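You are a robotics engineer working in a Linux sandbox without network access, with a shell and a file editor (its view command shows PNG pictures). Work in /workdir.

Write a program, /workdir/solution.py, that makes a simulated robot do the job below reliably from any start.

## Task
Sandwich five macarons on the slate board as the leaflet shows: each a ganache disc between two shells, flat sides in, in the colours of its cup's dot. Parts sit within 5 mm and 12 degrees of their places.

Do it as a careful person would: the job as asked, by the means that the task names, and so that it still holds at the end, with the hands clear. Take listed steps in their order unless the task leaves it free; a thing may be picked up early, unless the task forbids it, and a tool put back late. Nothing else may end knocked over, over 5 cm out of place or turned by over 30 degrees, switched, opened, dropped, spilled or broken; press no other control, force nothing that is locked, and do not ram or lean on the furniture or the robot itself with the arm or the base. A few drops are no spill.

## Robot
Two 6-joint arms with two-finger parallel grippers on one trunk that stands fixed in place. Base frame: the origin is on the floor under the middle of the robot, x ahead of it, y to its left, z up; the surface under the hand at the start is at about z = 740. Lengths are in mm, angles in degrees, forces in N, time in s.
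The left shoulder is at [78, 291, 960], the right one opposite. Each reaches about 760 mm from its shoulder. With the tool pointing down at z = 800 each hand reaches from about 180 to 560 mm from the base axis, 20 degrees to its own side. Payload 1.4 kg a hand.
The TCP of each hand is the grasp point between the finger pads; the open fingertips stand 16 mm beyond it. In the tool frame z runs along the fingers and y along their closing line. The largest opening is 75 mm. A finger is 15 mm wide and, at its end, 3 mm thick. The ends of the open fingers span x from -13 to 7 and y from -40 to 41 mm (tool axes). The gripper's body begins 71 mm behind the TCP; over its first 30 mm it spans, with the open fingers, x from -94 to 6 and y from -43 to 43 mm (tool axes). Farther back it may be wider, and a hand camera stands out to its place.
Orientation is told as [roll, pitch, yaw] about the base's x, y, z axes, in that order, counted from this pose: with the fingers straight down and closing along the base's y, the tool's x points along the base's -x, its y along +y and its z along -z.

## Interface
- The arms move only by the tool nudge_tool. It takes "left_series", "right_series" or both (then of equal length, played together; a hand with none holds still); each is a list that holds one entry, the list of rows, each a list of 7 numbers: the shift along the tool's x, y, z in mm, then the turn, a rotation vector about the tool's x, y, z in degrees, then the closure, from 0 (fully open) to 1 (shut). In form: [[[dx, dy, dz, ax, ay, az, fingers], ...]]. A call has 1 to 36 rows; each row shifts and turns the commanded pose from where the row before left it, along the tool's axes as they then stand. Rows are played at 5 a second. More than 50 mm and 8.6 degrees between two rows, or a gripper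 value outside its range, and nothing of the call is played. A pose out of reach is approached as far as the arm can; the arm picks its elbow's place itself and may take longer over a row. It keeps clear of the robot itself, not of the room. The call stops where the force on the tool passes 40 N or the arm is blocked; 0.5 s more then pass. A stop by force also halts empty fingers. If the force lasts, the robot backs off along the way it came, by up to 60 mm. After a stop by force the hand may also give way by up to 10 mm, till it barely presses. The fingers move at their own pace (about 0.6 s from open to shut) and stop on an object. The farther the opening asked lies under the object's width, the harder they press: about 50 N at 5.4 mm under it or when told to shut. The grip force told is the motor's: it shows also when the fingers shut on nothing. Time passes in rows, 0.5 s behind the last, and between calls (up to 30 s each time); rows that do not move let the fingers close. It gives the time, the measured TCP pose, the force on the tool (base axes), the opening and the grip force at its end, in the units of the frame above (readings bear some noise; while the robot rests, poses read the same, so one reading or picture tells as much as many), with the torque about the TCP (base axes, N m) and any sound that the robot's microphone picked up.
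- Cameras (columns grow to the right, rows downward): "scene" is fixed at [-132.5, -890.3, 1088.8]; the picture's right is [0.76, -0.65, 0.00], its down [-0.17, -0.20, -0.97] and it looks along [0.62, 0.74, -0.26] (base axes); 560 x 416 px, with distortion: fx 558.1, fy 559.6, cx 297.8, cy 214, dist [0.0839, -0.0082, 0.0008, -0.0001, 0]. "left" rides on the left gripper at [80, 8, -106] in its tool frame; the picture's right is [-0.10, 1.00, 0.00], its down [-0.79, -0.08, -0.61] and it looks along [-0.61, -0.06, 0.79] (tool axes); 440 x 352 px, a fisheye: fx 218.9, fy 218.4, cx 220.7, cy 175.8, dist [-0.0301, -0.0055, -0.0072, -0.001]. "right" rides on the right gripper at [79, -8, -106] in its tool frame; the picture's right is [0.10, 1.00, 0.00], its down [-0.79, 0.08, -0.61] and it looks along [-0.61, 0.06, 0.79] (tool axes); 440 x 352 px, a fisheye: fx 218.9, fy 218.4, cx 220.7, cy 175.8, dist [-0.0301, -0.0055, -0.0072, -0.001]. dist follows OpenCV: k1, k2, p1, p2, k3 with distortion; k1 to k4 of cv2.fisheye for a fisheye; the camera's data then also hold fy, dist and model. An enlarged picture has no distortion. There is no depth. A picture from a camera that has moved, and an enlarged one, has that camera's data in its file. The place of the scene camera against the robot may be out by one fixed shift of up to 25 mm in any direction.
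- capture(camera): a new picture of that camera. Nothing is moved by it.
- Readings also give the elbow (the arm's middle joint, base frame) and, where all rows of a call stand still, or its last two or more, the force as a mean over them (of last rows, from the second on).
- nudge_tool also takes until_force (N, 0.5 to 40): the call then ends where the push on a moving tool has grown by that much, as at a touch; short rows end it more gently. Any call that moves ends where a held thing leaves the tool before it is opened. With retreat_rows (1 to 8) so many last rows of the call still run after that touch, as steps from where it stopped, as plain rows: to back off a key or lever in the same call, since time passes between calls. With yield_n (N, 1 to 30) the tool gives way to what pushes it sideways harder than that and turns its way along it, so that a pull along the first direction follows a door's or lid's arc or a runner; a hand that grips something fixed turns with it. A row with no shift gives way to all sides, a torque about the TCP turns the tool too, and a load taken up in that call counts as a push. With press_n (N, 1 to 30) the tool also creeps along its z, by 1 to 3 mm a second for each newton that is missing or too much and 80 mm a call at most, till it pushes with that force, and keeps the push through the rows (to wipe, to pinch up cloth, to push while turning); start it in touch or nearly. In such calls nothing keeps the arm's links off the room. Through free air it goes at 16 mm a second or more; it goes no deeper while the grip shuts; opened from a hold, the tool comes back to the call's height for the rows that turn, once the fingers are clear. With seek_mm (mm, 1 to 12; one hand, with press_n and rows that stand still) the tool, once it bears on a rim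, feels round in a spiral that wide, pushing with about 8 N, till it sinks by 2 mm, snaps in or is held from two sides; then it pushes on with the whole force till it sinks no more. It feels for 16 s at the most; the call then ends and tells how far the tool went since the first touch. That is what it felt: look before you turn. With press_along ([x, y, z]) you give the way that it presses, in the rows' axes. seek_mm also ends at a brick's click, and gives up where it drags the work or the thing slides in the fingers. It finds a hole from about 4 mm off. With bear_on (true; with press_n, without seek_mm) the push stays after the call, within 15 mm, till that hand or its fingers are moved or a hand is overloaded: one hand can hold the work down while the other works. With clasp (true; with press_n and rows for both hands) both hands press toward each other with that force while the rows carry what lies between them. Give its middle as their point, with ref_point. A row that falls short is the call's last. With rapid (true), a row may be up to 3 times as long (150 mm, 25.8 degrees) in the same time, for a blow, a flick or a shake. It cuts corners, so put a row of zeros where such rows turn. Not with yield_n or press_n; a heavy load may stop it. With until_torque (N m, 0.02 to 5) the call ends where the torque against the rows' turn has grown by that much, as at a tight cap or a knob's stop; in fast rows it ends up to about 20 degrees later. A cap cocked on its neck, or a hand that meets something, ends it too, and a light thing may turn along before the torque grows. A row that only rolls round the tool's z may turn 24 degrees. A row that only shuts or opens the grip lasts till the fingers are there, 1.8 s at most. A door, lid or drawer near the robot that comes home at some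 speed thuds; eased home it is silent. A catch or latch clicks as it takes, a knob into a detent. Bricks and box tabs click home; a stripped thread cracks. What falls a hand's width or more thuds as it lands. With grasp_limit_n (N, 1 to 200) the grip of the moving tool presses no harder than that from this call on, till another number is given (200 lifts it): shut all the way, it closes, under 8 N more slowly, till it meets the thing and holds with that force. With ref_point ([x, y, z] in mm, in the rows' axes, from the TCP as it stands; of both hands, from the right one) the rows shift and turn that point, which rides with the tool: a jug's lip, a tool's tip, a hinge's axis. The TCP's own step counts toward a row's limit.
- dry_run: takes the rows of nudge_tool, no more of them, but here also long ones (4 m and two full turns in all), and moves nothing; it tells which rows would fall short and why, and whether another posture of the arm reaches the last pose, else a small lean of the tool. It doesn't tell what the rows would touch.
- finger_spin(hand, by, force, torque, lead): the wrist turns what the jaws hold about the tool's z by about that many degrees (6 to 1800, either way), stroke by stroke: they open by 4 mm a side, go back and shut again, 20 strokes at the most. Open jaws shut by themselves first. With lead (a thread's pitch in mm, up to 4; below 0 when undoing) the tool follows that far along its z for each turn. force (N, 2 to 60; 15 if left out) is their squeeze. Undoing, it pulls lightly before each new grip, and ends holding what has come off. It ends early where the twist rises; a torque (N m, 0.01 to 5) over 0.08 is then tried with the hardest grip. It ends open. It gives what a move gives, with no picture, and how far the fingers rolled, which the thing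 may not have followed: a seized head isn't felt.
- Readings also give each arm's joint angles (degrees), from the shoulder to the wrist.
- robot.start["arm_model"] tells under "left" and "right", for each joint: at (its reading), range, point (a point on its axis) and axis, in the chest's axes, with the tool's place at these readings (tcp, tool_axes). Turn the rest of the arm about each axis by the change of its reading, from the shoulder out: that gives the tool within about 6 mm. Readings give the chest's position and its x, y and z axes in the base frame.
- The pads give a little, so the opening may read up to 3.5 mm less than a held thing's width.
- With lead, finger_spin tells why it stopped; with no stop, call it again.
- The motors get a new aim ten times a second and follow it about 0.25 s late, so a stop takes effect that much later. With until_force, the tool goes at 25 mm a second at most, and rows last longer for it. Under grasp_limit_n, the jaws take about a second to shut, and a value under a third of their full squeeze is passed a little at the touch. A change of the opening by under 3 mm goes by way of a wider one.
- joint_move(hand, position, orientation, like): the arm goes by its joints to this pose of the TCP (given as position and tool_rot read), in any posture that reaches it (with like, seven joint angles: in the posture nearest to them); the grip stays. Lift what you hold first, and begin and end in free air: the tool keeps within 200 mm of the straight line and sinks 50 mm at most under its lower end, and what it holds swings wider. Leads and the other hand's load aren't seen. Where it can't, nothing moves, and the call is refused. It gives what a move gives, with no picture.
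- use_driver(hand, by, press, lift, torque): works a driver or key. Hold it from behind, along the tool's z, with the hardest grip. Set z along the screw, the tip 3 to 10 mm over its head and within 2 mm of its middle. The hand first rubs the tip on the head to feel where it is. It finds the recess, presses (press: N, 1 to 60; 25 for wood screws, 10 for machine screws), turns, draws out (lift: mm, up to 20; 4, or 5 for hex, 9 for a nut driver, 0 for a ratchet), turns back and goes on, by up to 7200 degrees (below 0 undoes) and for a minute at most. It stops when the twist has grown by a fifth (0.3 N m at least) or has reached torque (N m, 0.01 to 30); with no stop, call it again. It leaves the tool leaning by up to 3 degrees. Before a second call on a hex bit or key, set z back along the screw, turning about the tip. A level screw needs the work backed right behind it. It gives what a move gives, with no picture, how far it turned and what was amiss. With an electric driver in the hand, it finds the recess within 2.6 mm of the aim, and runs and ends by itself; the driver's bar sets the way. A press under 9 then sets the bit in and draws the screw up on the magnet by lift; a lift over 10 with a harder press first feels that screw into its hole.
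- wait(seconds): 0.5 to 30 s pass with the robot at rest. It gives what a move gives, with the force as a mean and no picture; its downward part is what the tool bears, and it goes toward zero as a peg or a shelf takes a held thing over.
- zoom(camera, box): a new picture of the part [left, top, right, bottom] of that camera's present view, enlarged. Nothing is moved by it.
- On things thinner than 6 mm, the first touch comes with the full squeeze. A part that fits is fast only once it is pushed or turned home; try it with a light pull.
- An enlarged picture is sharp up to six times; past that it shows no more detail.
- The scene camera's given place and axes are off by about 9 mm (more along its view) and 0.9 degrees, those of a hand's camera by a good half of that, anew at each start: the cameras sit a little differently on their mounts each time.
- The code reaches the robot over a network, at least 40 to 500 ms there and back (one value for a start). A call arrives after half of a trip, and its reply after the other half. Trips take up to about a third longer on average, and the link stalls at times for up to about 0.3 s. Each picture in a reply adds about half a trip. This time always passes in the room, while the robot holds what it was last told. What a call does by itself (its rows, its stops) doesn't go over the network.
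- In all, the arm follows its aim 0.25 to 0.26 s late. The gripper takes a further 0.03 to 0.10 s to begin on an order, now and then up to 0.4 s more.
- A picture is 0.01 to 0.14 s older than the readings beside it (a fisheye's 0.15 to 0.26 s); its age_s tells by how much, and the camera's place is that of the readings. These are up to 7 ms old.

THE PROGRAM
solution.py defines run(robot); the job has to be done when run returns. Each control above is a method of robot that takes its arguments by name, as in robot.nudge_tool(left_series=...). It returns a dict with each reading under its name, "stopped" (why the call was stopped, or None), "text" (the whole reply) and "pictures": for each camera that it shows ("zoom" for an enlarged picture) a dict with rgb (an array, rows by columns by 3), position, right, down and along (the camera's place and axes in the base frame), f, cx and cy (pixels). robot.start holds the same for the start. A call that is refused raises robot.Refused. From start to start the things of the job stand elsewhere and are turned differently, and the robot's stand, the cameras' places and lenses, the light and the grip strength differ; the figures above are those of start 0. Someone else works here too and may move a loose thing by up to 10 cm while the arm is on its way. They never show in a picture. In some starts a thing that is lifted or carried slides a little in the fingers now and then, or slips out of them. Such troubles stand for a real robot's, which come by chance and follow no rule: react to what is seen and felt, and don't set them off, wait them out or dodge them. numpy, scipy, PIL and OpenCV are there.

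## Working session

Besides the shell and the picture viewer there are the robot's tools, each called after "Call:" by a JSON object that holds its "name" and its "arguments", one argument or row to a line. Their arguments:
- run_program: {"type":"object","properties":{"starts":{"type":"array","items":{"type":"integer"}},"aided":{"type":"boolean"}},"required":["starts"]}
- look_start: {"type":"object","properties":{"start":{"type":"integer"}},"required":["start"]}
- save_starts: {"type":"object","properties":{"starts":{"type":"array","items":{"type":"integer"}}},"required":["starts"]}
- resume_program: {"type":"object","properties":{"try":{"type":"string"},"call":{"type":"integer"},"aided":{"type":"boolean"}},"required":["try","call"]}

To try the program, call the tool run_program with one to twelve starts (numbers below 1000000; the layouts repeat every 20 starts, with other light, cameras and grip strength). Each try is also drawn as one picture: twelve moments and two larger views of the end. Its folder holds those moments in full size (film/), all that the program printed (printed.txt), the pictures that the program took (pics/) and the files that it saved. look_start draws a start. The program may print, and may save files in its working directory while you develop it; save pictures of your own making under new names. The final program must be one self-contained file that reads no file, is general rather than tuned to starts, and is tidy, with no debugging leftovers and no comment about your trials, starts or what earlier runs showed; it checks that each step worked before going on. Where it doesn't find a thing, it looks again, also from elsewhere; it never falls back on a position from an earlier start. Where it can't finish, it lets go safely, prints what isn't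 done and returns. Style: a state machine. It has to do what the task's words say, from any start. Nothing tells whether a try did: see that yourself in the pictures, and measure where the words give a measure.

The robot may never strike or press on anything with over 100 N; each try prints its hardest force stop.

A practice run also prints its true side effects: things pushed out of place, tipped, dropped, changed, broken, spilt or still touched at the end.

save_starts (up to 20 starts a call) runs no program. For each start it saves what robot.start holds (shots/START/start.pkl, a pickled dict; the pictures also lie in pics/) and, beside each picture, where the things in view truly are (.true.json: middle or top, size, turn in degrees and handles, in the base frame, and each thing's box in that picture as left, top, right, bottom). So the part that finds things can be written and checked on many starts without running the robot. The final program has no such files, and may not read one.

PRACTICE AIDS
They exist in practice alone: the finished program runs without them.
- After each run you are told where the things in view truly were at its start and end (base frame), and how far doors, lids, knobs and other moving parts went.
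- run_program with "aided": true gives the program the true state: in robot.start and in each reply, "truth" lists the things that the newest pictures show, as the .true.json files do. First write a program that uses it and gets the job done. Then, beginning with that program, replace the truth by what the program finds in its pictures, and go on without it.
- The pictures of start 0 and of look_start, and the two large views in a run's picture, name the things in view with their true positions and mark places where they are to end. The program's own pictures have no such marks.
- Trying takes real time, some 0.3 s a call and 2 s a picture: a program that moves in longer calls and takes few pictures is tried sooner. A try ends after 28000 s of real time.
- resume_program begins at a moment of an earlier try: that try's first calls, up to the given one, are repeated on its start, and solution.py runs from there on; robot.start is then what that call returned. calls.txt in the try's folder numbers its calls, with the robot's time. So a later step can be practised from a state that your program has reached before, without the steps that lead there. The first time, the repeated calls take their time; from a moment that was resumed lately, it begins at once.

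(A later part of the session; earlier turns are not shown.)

View /workdir/v/a.png

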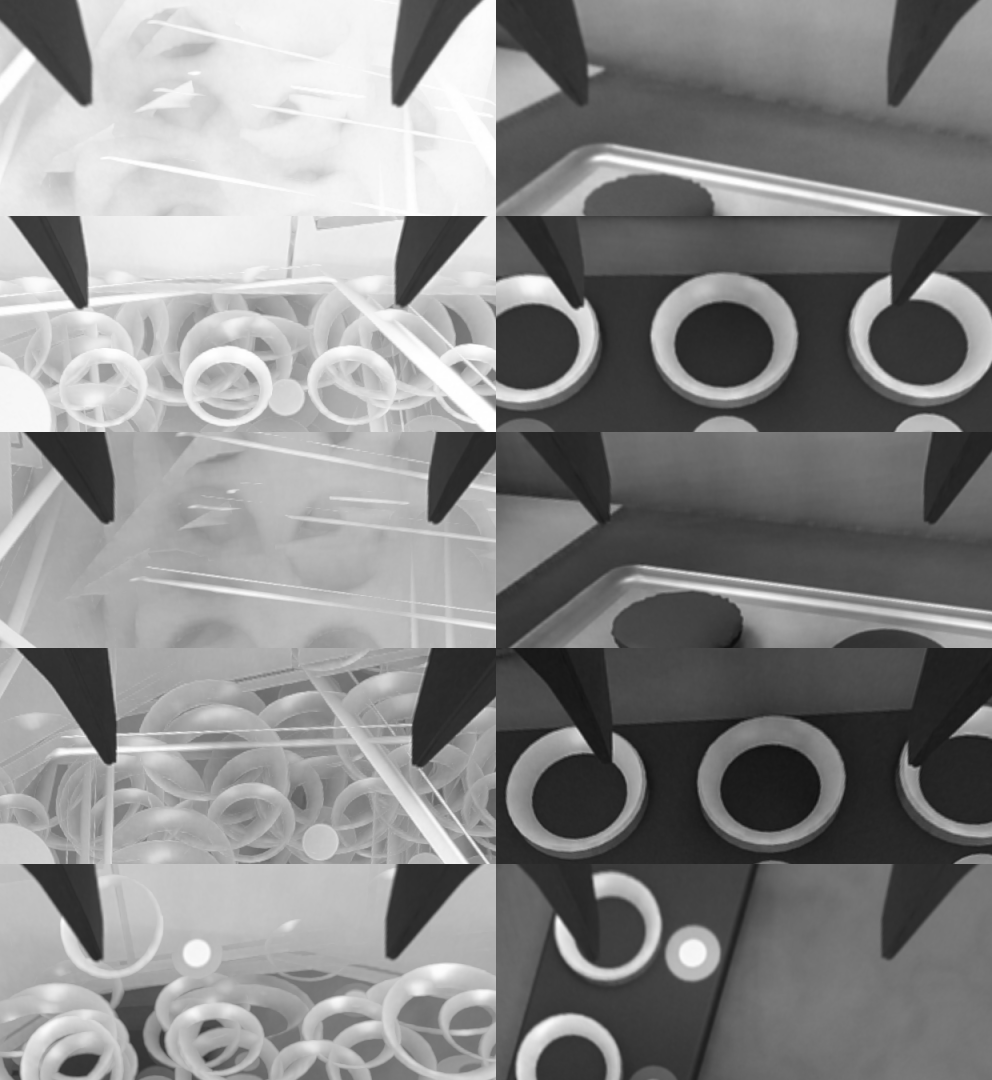

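```bash
cd /workdir && ls -la . src runs && cat src/a_head.py src/b_geom.py
```

```text
.:
total 284320
drwxr-xr-x  8 agent agent      4096 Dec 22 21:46 .
drwxr-xr-x 22 root  root       4096 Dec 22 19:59 ..
-rw-r--r--  1 agent agent      1443 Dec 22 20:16 cal1.py
-rw-r--r--  1 agent agent      3637 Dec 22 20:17 cal2.py
-rw-r--r--  1 agent agent      2018 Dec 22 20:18 cal3.py
-rw-r--r--  1 agent agent      3508 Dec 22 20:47 cal4.py
-rw-r--r--  1 agent agent 291035343 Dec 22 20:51 cal5.pkl
-rw-r--r--  1 agent agent      4812 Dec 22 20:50 cal5.py
-rw-r--r--  1 agent agent      2146 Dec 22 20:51 cal6.py
-rw-r--r--  1 agent agent      1572 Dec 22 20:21 exp_base.py
-rw-r--r--  1 agent agent      1669 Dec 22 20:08 kin.py
-rw-r--r--  1 agent agent       805 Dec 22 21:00 lib.py
-rw-r--r--  1 agent agent         0 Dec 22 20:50 log.txt
-rw-r--r--  1 agent agent       596 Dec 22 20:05 mont.py
drwxr-xr-x  2 agent agent      4096 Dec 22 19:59 pics
drwxr-xr-x  9 agent agent      4096 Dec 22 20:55 runs
drwxr-xr-x 22 agent agent      4096 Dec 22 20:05 shots
-rw-r--r--  1 agent agent      6750 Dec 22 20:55 solution.py
drwxr-xr-x  2 agent agent      4096 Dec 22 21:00 src
drwxr-xr-x  3 agent agent      4096 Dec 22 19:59 start0
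-rw-r--r--  1 agent agent       736 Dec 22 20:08 t1.py
-rw-r--r--  1 agent agent      1303 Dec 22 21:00 t2.py
-rw-r--r--  1 agent agent       741 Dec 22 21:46 t3.py
-rw-r--r--  1 agent agent       762 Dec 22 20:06 tab.py
drwxr-xr-x  2 agent agent      4096 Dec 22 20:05 v
-rw-r--r--  1 agent agent      3330 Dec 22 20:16 vis.py

runs:
total 36
drwxr-xr-x 9 agent agent 4096 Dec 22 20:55 .
drwxr-xr-x 8 agent agent 4096 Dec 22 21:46 ..
drwxr-xr-x 4 agent agent 4096 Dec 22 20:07 002_start6
drwxr-xr-x 4 agent agent 4096 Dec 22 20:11 003_start0
drwxr-xr-x 4 agent agent 4096 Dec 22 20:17 004_start1
drwxr-xr-x 4 agent agent 4096 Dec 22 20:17 004_start4
drwxr-xr-x 4 agent agent 4096 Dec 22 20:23 005_start7
drwxr-xr-x 4 agent agent 4096 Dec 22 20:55 006_start1
drwxr-xr-x 4 agent agent 4096 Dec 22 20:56 007_start13

src:
total 32
drwxr-xr-x 2 agent agent  4096 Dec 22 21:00 .
drwxr-xr-x 8 agent agent  4096 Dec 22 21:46 ..
-rw-r--r-- 1 agent agent  3405 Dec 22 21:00 a_head.py
-rw-r--r-- 1 agent agent  3406 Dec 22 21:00 b_geom.py
-rw-r--r-- 1 agent agent 15149 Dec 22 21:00 c_vision.py
"""Sandwich five macarons on the slate board.

The layers go on in the leaflet's order: all lower shells (flat side up), all
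ganache discs, all upper shells (flat side down).  The hand cameras find the
things and calibrate the arms against them; every grasp and every placing is
aimed from a close picture and checked in another one.  A part that no single
arm can bring to its cup is handed over on a free spot of its tray.

Units: mm, degrees, N.  Positions are in the base frame unless said otherwise.
"""
import itertools
from dataclasses import dataclass, field

import cv2
import numpy as np
from scipy.optimize import least_squares, linear_sum_assignment
from scipy.spatial.transform import Rotation

# ---------------------------------------------------------------- the things

TABLE_Z, TRAY_Z, SLATE_Z, RIM_Z = 740.0, 744.0, 753.9, 758.1
CUP_PITCH, DOT_OFFSET = 66.0, 39.8
UP = np.array([0.0, 0.0, 1.0])


def lathe(profile):
    """Points on a body of revolution, from (height, radius) pairs."""
    turn = np.linspace(0, 2 * np.pi, 72, endpoint=False)
    return np.array([[r * np.cos(a), r * np.sin(a), z] for z, r in profile for a in turn])


SHELL_PROFILE = [(-5, 19.9), (-3, 20.5), (-0.5, 19.9), (1.5, 19.1), (3, 17.3), (4.2, 13.5), (5, 5)]
SHAPES = {
    'upper': lathe(SHELL_PROFILE),
    'lower': lathe([(-z, r) for z, r in SHELL_PROFILE]),
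    'ganache': lathe([(-4, 17.5), (-3.1, 18.6), (3.1, 18.6), (4, 17.5)]),
    'dot': lathe([(0, 12.55)]),
    'rim': lathe([(0, 24.35)]),
}

DIAMETER = {'upper': 41.0, 'lower': 41.0, 'ganache': 37.2, 'dot': 25.1, 'rim': 48.7}
HALF_HEIGHT = {'lower': 5.0, 'ganache': 4.0, 'upper': 5.0}
LAYERS = ['lower', 'ganache', 'upper']
STACK_Z = {'lower': 759.0, 'ganache': 768.0, 'upper': 777.0}    # middles of the parts in a cup

SHELL_COLOURS = {'green': (150, 188, 111), 'yellow': (217, 188, 81), 'purple': (159, 123, 178),
                 'blue': (107, 156, 190), 'brown': (121, 83, 58)}
GANACHE_COLOURS = {'mango': (240, 150, 58), 'vanilla': (228, 222, 205), 'caramel': (212, 165, 100),
                   'raspberry': (187, 56, 70), 'chocolate': (84, 63, 51)}
COLOURS = {**SHELL_COLOURS, **GANACHE_COLOURS}
# Hue range (degrees) and least saturations by which coloured discs are cut out of a picture.
HUE_BANDS = [((6, 66), (0.24, 0.32, 0.42)), ((66, 145), (0.25,)), ((185, 228), (0.3, 0.37)),
             ((245, 320), (0.16, 0.22)), ((325, 368), (0.4,))]
WHITE_LEVELS = (110, 130, 150, 170, 190, 210, 228, 243)

LEAFLET_HALF_WIDTH, LEAFLET_LEAN, LEAFLET_TOP = 210.0, 30.0, 1000.0

# ----------------------------------------------------------------- the robot

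CAMERA_MOUNT = {'left': np.array([79.5, 7.8, -106.3]), 'right': np.array([79.5, -7.8, -106.3])}
FINGERTIP = np.array([6.5, 0.0, 16.0])      # tool frame: between the near corners of the tips
FULL_OPENING = 75.0
CLOSE_UP = [110, 70, 330, 246]              # part of a hand camera's view around the fingertips
# Corners of a finger and of the gripper's body (tool frame; a finger's y counts from its pad).
FINGER_ENDS = [np.array(corners, float) for corners in (
    [(6.5, 0, 16), (6.5, 3, 16), (-3.5, 0, 16), (-3.5, 3, 16), (6.5, 0, -12), (6.5, 7, -12), (-32, 0, -12)],
    [(6.5, 0, -12), (6.5, 7, -12), (-32, 0, -12), (6.5, 0, -66), (6.5, 28, -66), (-94, 0, -66), (-94, 24, -66)])]
GRIPPER_BODY = np.array([(x, y, z) for x in (6, -94) for y in (-62, 62) for z in (-62, -104)], float)

# ------------------------------------------------------------------ geometry

TOOL_DOWN = np.diag([-1.0, 1.0, -1.0])
JOINTS = [0, 1, 3, 4, 5, 6]


def norm(v):
    return float(np.linalg.norm(v))


def turn(rotvec):
    """Rotation matrix of a rotation vector in degrees (also of a stack of them)."""
    return Rotation.from_rotvec(rotvec, degrees=True).as_matrix()


def rotvec(matrix):
    return Rotation.from_matrix(matrix).as_rotvec(degrees=True)


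def attitude(yaw, pitch):
    """Tool axes with a level closing line and the fingers leaning forward by pitch."""
    return turn(np.multiply.outer(yaw, UP)) @ turn(np.multiply.outer(pitch, [0, -1, 0])) @ TOOL_DOWN


def bearing(v):
    return float(np.degrees(np.arctan2(v[1], v[0])))


def heading(yaw):
    return np.array([np.cos(np.radians(yaw)), np.sin(np.radians(yaw)), 0.0])


def gap(a, b):
    """Distance as seen from above."""
    return norm(np.subtract(a[:2], b[:2]))


def at_height(p, z):
    return np.array([p[0], p[1], z], float)


def flip(matrix):
    """Transpose, for stacks too."""
    return np.swapaxes(matrix, -1, -2)


def apply(matrix, vector):
    """Matrix times vector, for stacks of either."""
    return (matrix @ np.asarray(vector, float)[..., None])[..., 0]


class Chain:
    """Kinematics of one arm."""

    def __init__(self, model, chest):
        self.home = np.array(model['at'])[JOINTS]
        self.limits = np.array(model['range'])[JOINTS]
        self.points = np.array(model['point'])[JOINTS] + chest
        axes = np.array(model['axis'])[JOINTS]
        self.axes = axes / np.linalg.norm(axes, axis=1, keepdims=True)
        self.tcp = np.array(model['tcp']) + chest
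        self.tool = Rotation.from_matrix(np.array(model['tool_axes']).T).as_matrix()
        self.shoulder = self.points[0]

    def forward(self, q):
        """TCP, tool axes, joint points and joint axes at the angles q (also at a stack of them)."""
        steps = turn((self.axes * (q - self.home)[..., None]).reshape(-1, 3)).reshape(q.shape + (3, 3))
        rot, shift = np.broadcast_to(np.eye(3), q.shape[:-1] + (3, 3)), np.zeros(3)
        points, axes = [], []
        for j in range(6):
            points.append(rot @ self.points[j] + shift)
            axes.append(rot @ self.axes[j])
            rot = rot @ steps[..., j, :, :]
            shift = points[-1] - rot @ self.points[j]
        return rot @ self.tcp + shift, rot @ self.tool, np.stack(points, -2), np.stack(axes, -2)

    def inverse(self, p, rot, margin=0.0):
        """Joint angles for a pose (also for a stack), and how far, about in mm, they fall short."""
        q = np.broadcast_to(self.home, p.shape[:-1] + (6,)).copy()
        low, high = self.limits[:, 0] + margin, self.limits[:, 1] - margin
        for _ in range(20):
            here, rot_here, points, axes = self.forward(q)
            miss = np.concatenate([p - here, 200 * np.radians(rotvec(rot @ flip(rot_here)))], -1)
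            jac = np.concatenate([np.cross(axes, here[..., None, :] - points), 200 * axes], -1)
            step = np.degrees(np.linalg.solve(jac @ flip(jac) + 20 * np.eye(6), jac @ miss[..., None]))[..., 0]
            step *= np.minimum(1, 25 / (np.abs(step).max(-1, keepdims=True) + 1e-9))
            q, before = np.clip(q + step, low, high), q
            if np.abs(q - before).max() < 0.003:
                break
        return q, np.linalg.norm(miss, axis=-1)
```

```bash
cd /workdir && cat src/c_vision.py && cat lib.py exp_base.py mont.py
```

```text
# ------------------------------------------------------------------ pictures

class View:
    """A hand camera's picture, the arm's angles, and the camera's true pose as far as it is known."""

    def __init__(self, picture, q, opening):
        self.rgb = picture['rgb'].astype(np.float32)
        self.focal = np.array([picture['f'], picture.get('fy', picture['f'])])
        self.middle = np.array([picture['cx'], picture['cy']])
        self.fisheye = picture['dist'] if picture.get('model') == 'fisheye' else None
        self.q, self.opening = q, opening
        self.pos = self.rot = None
        self.gripper = self.cover = None
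        self.sightings = []

    def _stretch(self, angle):
        k, a2 = self.fisheye, np.minimum(angle ** 2, 1.7)
        return 1 + a2 * (k[0] + a2 * (k[1] + a2 * (k[2] + a2 * k[3])))

    def pixels(self, points):
        local = (np.asarray(points, float) - self.pos) @ self.rot
        if self.fisheye is None:
            flat = local[..., :2] / np.maximum(local[..., 2:], 0.05 * np.linalg.norm(local, axis=-1, keepdims=True))
            return flat * self.focal + self.middle
        radius = np.maximum(np.linalg.norm(local[..., :2], axis=-1, keepdims=True), 1e-9)
        angle = np.arctan2(radius, local[..., 2:])
        return local[..., :2] / radius * angle * self._stretch(angle) * self.focal + self.middle

    def rays(self, pixels):
        flat = (np.asarray(pixels, float) - self.middle) / self.focal
        radius = np.maximum(np.linalg.norm(flat, axis=-1, keepdims=True), 1e-9)
        angle = np.arctan(radius)
        if self.fisheye is not None:
            for _ in range(8):
                angle = radius / self._stretch(angle)
        return np.concatenate([flat / radius * np.sin(angle), np.cos(angle)], -1) @ self.rot.T

    def on_plane(self, pixels, z):
        rays = self.rays(pixels)
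        return self.pos + rays * (z - self.pos[2]) / np.minimum(rays[..., 2:], -0.02)

    def colours(self, pixels):
        grid = np.asarray(pixels, np.float32).reshape(-1, pixels.shape[-2], 2)
        return cv2.remap(self.rgb, grid, None, cv2.INTER_LINEAR).reshape(pixels.shape[:-1] + (3,))

    def pixels_per_mm(self, point):
        return self.focal[0] / norm(point - self.pos)

    def _fill(self, points, level, margin):
        hull = cv2.convexHull(np.round(self.pixels(points)).astype(np.int32))
        cv2.fillConvexPoly(self.cover, hull, level)
        cv2.polylines(self.cover, [hull], True, level, max(1, int(2 * margin * self.pixels_per_mm(points.mean(0)))))

    def level(self, centre):
        """Of two things that overlap in the picture, the one with the higher level hides the other."""
        return float(centre[2] - 0.01 * gap(centre, self.pos))

    def block_out(self, things=()):
        """Note what the gripper and these (kind, centre) things hide."""
        self.cover = np.zeros(self.rgb.shape[:2], np.float32)
        for kind, centre in sorted(things, key=lambda thing: self.level(thing[1])):
            self._fill(SHAPES[kind] + centre, self.level(centre), 1.0)
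        for corners in self.gripper:
            self._fill(corners, 1e4, 1.0)
        if self.fisheye is not None:
            rows, columns = np.indices(self.cover.shape)
            self.cover[np.hypot(columns - self.middle[0], rows - self.middle[1]) > 0.97 * self.focal[0]] = 1e4

    def shows(self, pixels, level=1e3):
        """Which pixels lie in the picture with nothing of a higher level in front."""
        size = np.array(self.cover.shape[::-1])
        index = np.clip(np.round(pixels), 0, size - 1).astype(int)
        inside = ((pixels > 1) & (pixels < size - 2)).all(-1)
        return inside & (self.cover[index[..., 1], index[..., 0]] < level + 0.2)

    def ring(self, centre, radius, count=24):
        """Pixels of a level circle."""
        angles = np.linspace(0, 2 * np.pi, count, endpoint=False)
        return self.pixels(centre + radius * np.c_[np.cos(angles), np.sin(angles), np.zeros(count)])

    def colour_around(self, centre, radius, level=1e3):
        """Median colour on a level circle, or None where too little of it shows."""
        pixels = self.ring(centre, radius)
        seen = self.shows(pixels, level)
        return np.median(self.colours(pixels)[seen], 0) if seen.mean() > 0.3 else None


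def chroma(rgb):
    return (rgb + 4) / np.sum(rgb + 4, axis=-1, keepdims=True)


def unlikeness(rgb, name):
    """How far a colour lies from a named one, whatever the exposure; under 1 is a fair match."""
    gains = np.geomspace(0.5, 1.9, 30)
    shades = np.minimum(np.outer(gains, COLOURS[name]), 255)
    return float(np.min(np.linalg.norm(chroma(shades) - chroma(rgb), axis=1) / 0.05
                        + np.abs(np.log(shades.sum(1) / (rgb.sum() + 1))) / 0.3 + np.log(gains) ** 2 / 0.6))


def name_each(colours, names):
    """Give every colour its own name, so that they fit best together."""
    names = list(names)
    _, picks = linear_sum_assignment([[unlikeness(rgb, name) for name in names] for rgb in colours])
    return [names[i] for i in picks]


@dataclass
class Blob:
    """A round patch of one colour, taken back onto a level plane."""
    centre: np.ndarray
    width: float
    colour: np.ndarray
    flaw: float


def find_blobs(view, z, smallest, largest):
    """The round patches of about these widths that lie at height z."""
    smooth = cv2.GaussianBlur(view.rgb, (0, 0), 0.7)
    hue, saturation, value = cv2.split(cv2.cvtColor(smooth / 255, cv2.COLOR_RGB2HSV))
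    masks = [((hue - low) % 360 < high - low) & (saturation > least) & (value > 0.1)
             for (low, high), leasts in HUE_BANDS for least in leasts]
    masks += [(smooth.min(2) > level) & (saturation < 0.3) for level in WHITE_LEVELS]
    blobs = []
    for mask in masks:
        for contour in cv2.findContours(mask.astype(np.uint8), cv2.RETR_LIST, cv2.CHAIN_APPROX_NONE)[0]:
            blob = _as_blob(view, contour, z, smallest, largest)
            if blob is not None:
                blobs.append(blob)
    kept = []
    for blob in sorted(blobs, key=lambda b: b.flaw):
        if all(gap(blob.centre, other.centre) > 0.5 * other.width for other in kept):
            kept.append(blob)
    return kept


def _as_blob(view, contour, z, smallest, largest):
    area = -cv2.contourArea(contour, True)      # holes run the other way round
    if area < 30 or area < 0.85 * cv2.contourArea(cv2.convexHull(contour)):
        return None
    pixels = contour[:, 0].astype(float)
    points = view.on_plane(pixels, z)
    centre = points.mean(0)
    slope = gap(centre, view.pos) / (view.pos[2] - z)
    if slope > 6 or view.shows(pixels).mean() < 0.8:
        return None
    along = heading(bearing(centre - view.pos))
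    frame = np.array([along, np.cross(UP, along)])
    local = (points - centre) @ frame.T
    length, width = np.ptp(local, axis=0) + 1 / view.pixels_per_mm(centre)
    fill = cv2.contourArea(local.astype(np.float32)) / (np.pi / 4 * np.prod(np.ptp(local, axis=0)) + 1e-6)
    if not (smallest < width < largest and 0.8 * width < length < 1.12 * width + 9 * slope and 0.88 < fill < 1.12):
        return None
    centre = centre + (local.max(0) + local.min(0)) / 2 @ frame
    colour = view.colour_around(centre, 0.37 * width)
    if colour is None:
        return None
    return Blob(centre, width, colour, abs(fill - 1) + abs(2 * width / (smallest + largest) - 1))


@dataclass
class Sighting:
    """A thing's middle as measured in one picture: in the camera's frame, with its weights."""
    local: np.ndarray
    weights: np.ndarray
    share: float            # of the whole outline, the part that fitted
    agreement: float        # of the visible outline, the part that fitted
    mark: object = None     # what was seen
    spot: tuple = None      # for a feature of the board: its place on the board

    def centre(self, view):
        return view.pos + view.rot @ self.local

    def centre_at(self, view, z):
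        """The middle, if it lies at height z, and by how many spreads its size disagrees with that."""
        centre = self.centre(view)
        rise = np.linalg.solve(self.weights.T @ self.weights, view.rot[2])
        spread = rise @ view.rot[2] + 0.8 ** 2
        return centre + view.rot @ rise * (z - centre[2]) / spread, (centre[2] - z) / np.sqrt(spread)


def outline(view, kind, centre, count=56):
    """Points spaced along a shape's outline: their offsets from its middle, pixels and outward normals."""
    shape = SHAPES[kind]
    pixels = view.pixels(shape + centre)
    hull = cv2.convexHull(pixels.astype(np.float32), returnPoints=False)[:, 0]
    hull = np.r_[hull, hull[0]]
    run = np.r_[0, np.cumsum(np.linalg.norm(np.diff(pixels[hull], axis=0), axis=1))]
    stops = np.linspace(0, run[-1], count, endpoint=False)
    offsets = np.array([np.interp(stops, run, column) for column in shape[hull].T]).T
    pixels = view.pixels(offsets + centre)
    tangents = np.roll(pixels, -1, 0) - np.roll(pixels, 1, 0)
    normals = tangents[:, ::-1] * [1, -1] / (np.linalg.norm(tangents, axis=1, keepdims=True) + 1e-9)
    return offsets, pixels, normals * np.sign(np.sum(normals * (pixels - pixels.mean(0))))


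def find_edges(view, pixels, normals, reach, colour):
    """Where along each normal the thing ends (in pixels), and whether that is clear.

    A coloured part ends where its hue ends, so that shade and shadow don't count.
    Without a colour, the steepest fall in brightness is taken."""
    steps = np.arange(-reach - 2, reach + 2.01, 0.5)
    strip = view.colours(pixels[:, None] + normals[:, None] * steps[:, None])
    change = np.pad(strip[:, 2:] - strip[:, :-2], ((0, 0), (1, 1), (0, 0)))
    index, rows = np.arange(len(steps)), np.arange(len(pixels))
    if colour is None:
        strength = -change.sum(2) / np.sqrt(3)
        peak = strength.argmax(1)
    else:
        strength = np.linalg.norm(change, axis=2)
        end = np.argmin(np.cumsum(_foreignness(strip, colour) - 0.5, 1), 1)
        peak = np.argmax(strength * (np.abs(index - end[:, None] - 0.5) <= 3), 1)
    top = strength[rows, peak]
    weights = np.maximum(strength - 0.5 * top[:, None], 0) * (np.abs(index - peak[:, None]) <= 3)
    clear = (top > 6) & (peak > 2) & (peak < len(steps) - 3)
    return (weights * steps).sum(1) / np.maximum(weights.sum(1), 1e-6), clear


def _foreignness(strip, colour):
    """0 where a colour may be the part's own, lit or shaded; 1 where it is not."""
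    own, tints = chroma(colour) - 1 / 3, chroma(strip) - 1 / 3
    ratio = strip.sum(2) / colour.sum()
    if norm(own) < 0.055 and colour.min() > 100:
        return np.clip(np.maximum(np.linalg.norm(tints - own, axis=2) / 0.07, (0.95 - ratio) / 0.4), 0, 1)
    along = tints @ own / norm(own)
    across = np.linalg.norm(tints - along[..., None] * own / norm(own), axis=2)
    paler = (1 - along / norm(own)) / 0.75
    other_hue = across / (0.035 + 0.45 * np.maximum(along, 0))
    return np.clip(np.max([paler, other_hue, (ratio - 1.15) / 0.5], 0), 0, 1)


def fit_outline(view, kind, guess, reach=4.0):
    """Fit a shape's outline to the picture's edges, from a guess at most reach mm off."""
    centre, level = np.array(guess, float), view.level(guess)
    scale = view.pixels_per_mm(centre)
    if (centre - view.pos) @ view.rot[:, 2] < 40 or scale * DIAMETER[kind] < 11:
        return None
    colour = None
    if kind in LAYERS:
        colour = view.colour_around(centre + UP * HALF_HEIGHT[kind] * 0.8, 11, level)
        if colour is None:
            return None
    for span in (reach, reach / 2, 1.2):
        span = max(2.5, span * scale)
        offsets, pixels, normals = outline(view, kind, centre)
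        seen = np.all([view.shows(pixels + normals * step, level) for step in (-2, 0, 2)], 0)
        shifts, clear = find_edges(view, pixels, normals, span, colour)
        use = seen & clear
        if use.sum() < 12:
            return None
        jac = np.array([((view.pixels(offsets + centre + axis) - pixels) * normals).sum(1) for axis in np.eye(3)]).T
        jac, shifts, step = jac[use], shifts[use], np.zeros(3)
        tolerance = 0.35 + (0.3 if kind in LAYERS else 0.1) * scale
        for width in tolerance * np.array([8, 4, 3, 2, 1.5, 1, 1, 1]):
            weights = 1 / (1 + ((shifts - jac @ step) / width) ** 2) ** 2
            normal = jac.T @ (jac * weights[:, None])
            step = np.linalg.solve(normal + np.eye(3) * (width / 8) ** 2, jac.T @ (weights * shifts))
        centre = centre + step
    fitted = np.sum(np.abs(shifts - jac @ step) < 2 * tolerance)
    distance = norm(centre - view.pos)
    sight = (centre - view.pos) / distance
    size_error = (0.12 + 0.25 / scale) / (DIAMETER[kind] / 2)
    spread = (np.linalg.inv(normal / (1.5 * tolerance) ** 2 + np.eye(3) / 50 ** 2)
              + np.eye(3) * (0.1 + 0.2 / scale) ** 2 + np.outer(sight, sight) * (size_error * distance) ** 2)
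    weights = np.linalg.cholesky(np.linalg.inv(spread)).T @ view.rot
    return Sighting((centre - view.pos) @ view.rot, weights, fitted / len(pixels), fitted / seen.sum())


def flatness(view, centre):
    """Near 1 if a shell lies flat side up (its top ends in a shaded brink), near 0 if dome up."""
    towards = bearing(view.pos - centre)
    outward = np.array([heading(towards + a) for a in np.linspace(-50, 50, 15)])
    top, brink = view.pixels(centre + 16.5 * outward + 5 * UP), view.pixels(centre + 20.3 * outward + 2.2 * UP)
    seen = view.shows(top) & view.shows(brink)
    if seen.sum() < 6:
        return None
    return float(2 * (1 - np.median((view.colours(brink).sum(1) / (view.colours(top).sum(1) + 1))[seen])))


def find_fingertips(views, mount_pos, mount_rot):
    """The fingertips' middle in the camera's frame, from close-ups of the open fingers on a light ground."""
    step = 0.2
    xs, ys = np.arange(-22, 32, step), np.arange(-62, 62, step)
    plane = np.stack(np.broadcast_arrays(xs[:, None], ys, FINGERTIP[2]), -1)
    local = (plane - mount_pos) @ mount_rot
    light = np.max([view.colours(view.pixels(view.pos + local @ view.rot.T)).mean(2) for view in views], 0)
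    finger, ground = np.percentile(light[:20], 8), np.median(light)
    if ground < 1.8 * finger:
        return None
    dark = cv2.morphologyEx((light < (finger + ground) / 2).astype(np.uint8), cv2.MORPH_OPEN, np.ones((5, 5)))
    labels = cv2.connectedComponents(dark)[1]
    corners = []
    for side in (-1, 1):
        rooted = labels[0][(labels[0] > 0) & (side * ys > 15)]
        if not len(rooted):
            return None
        mask = labels == np.bincount(rooted).argmax()
        apex = np.nonzero(mask.any(1))[0].max()
        rows = mask[max(apex - int(7 / step), 0):max(apex - int(2 / step), 1)]
        if rows.sum(1).max() * step > 9:
            return None
        corners.append([xs[apex], side * (np.median([np.min(side * ys[row]) for row in rows]) - step / 2)])
    (x_a, y_a), (x_b, y_b) = corners
    scale = views[0].opening / (y_b - y_a)
    if abs(x_a - x_b) > 2.5 or not 0.85 < scale < 1.15:
        return None
    return scale * (np.array([(x_a + x_b) / 2, (y_a + y_b) / 2, FINGERTIP[2]]) - mount_pos) @ mount_rot
import pickle,glob,sys,json,time
exec(''.join(open(f).read() for f in sorted(glob.glob('/workdir/src/*.py'))))
from mont import mont
np.set_printoptions(suppress=True,linewidth=200,precision=2)
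def raw_view(pic,side,R=None,p=None,opening=75.):
    v=View(pic,None,opening); Rc=Rotation.from_matrix(np.array([pic['right'],pic['down'],pic['along']]).T).as_matrix()
    v.rot=Rc if R is None else R; v.pos=np.array(pic['position']) if p is None else p
    s=1 if side=='left' else -1
    Rm=Rotation.from_matrix(np.array([[-0.098*s,0.995,0],[-0.787,-0.078*s,-0.612],[-0.609,-0.06*s,0.791]]).T).as_matrix()
    Rt=v.rot@Rm.T; pt=v.pos-Rt@CAMERA_MOUNT[side]; v.Rm=Rm
    v.gripper=[pt+((c+[0,opening/2,0])*[1,sg,1])@Rt.T for c in FINGER_ENDS for sg in(1,-1)]+[pt+GRIPPER_BODY@Rt.T]
    v.block_out(); return v
import numpy as np, pickle, time, json
from scipy.spatial.transform import Rotation as Rot
R0=np.diag([-1.,1,-1])
def ori(yaw,pitch):
    return Rot.from_euler('z',yaw,degrees=True).as_matrix()@Rot.from_euler('y',-pitch,degrees=True).as_matrix()@R0
def pose(r,h):
    return np.array(r[h+'_position'],float),Rot.from_euler('xyz',r[h+'_tool_rot'],degrees=True).as_matrix()@R0
def rows_to(p0,R_0,p1,R1,g,step=40,ang=8,n=None):
    rv=Rot.from_matrix(R_0.T@R1).as_rotvec()
    n=n or int(max(1,np.ceil(np.linalg.norm(p1-p0)/step),np.ceil(np.degrees(np.linalg.norm(rv))/ang)))
    rows=[];R=R_0
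    for i in range(n):
        rows.append([*map(float,R.T@(p1-p0)/n),*map(float,np.degrees(rv)/n),g])
        R=R@Rot.from_rotvec(rv/n).as_matrix()
    return rows
LOG=[];FLOG=open('log.txt','w')
class H:
    def __init__(s,robot,h):
        s.robot=robot;s.h=h;s.p,s.R=pose(robot.start,h);s.g=0.
    def go(s,p,R=None,g=None,hold=0,step=40,**kw):
        p=np.array(p,float); R=s.R if R is None else R
        if g is not None: s.g=g
        rows=rows_to(s.p,s.R,p,R,s.g,step)+[[0,0,0,0,0,0,s.g]]*hold
        r=s.robot.nudge_tool(**{s.h+'_series':[rows]},**kw)
        s.p,s.R=p,R
        pm,Rm=pose(r,s.h)
        print(file=FLOG,*(s.h,'cmd',p.round(1),'err',(pm-p).round(1),'rot',np.degrees(Rot.from_matrix(Rm@R.T).as_rotvec()).round(1),'F',r[s.h+'_wrist_force'],'w',r[s.h+'_grip_width'],r[s.h+'_grasp_force'],'t',r['clock'],r['stopped'],));FLOG.flush()
        LOG.append(('go',s.h,p,R,r))
        s.r=r
        return r
def save():
    pickle.dump(LOG,open('log.pkl','wb'))
import sys,cv2,numpy as np
def mont(ims,cols,scale=1):
    h=max(i.shape[0] for i in ims); w=max(i.shape[1] for i in ims)
    rows=(len(ims)+cols-1)//cols
    o=np.zeros((rows*h,cols*w,3),np.uint8)
    for k,i in enumerate(ims):
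        o[k//cols*h:k//cols*h+i.shape[0],k%cols*w:k%cols*w+i.shape[1]]=i
    if scale!=1: o=cv2.resize(o,None,fx=scale,fy=scale,interpolation=cv2.INTER_CUBIC if scale>1 else cv2.INTER_AREA)
    return o
if __name__=='__main__':
    out=sys.argv[1]; cols=int(sys.argv[2]); sc=float(sys.argv[3])
    cv2.imwrite(out,mont([cv2.imread(f) for f in sys.argv[4:]],cols,sc))
```

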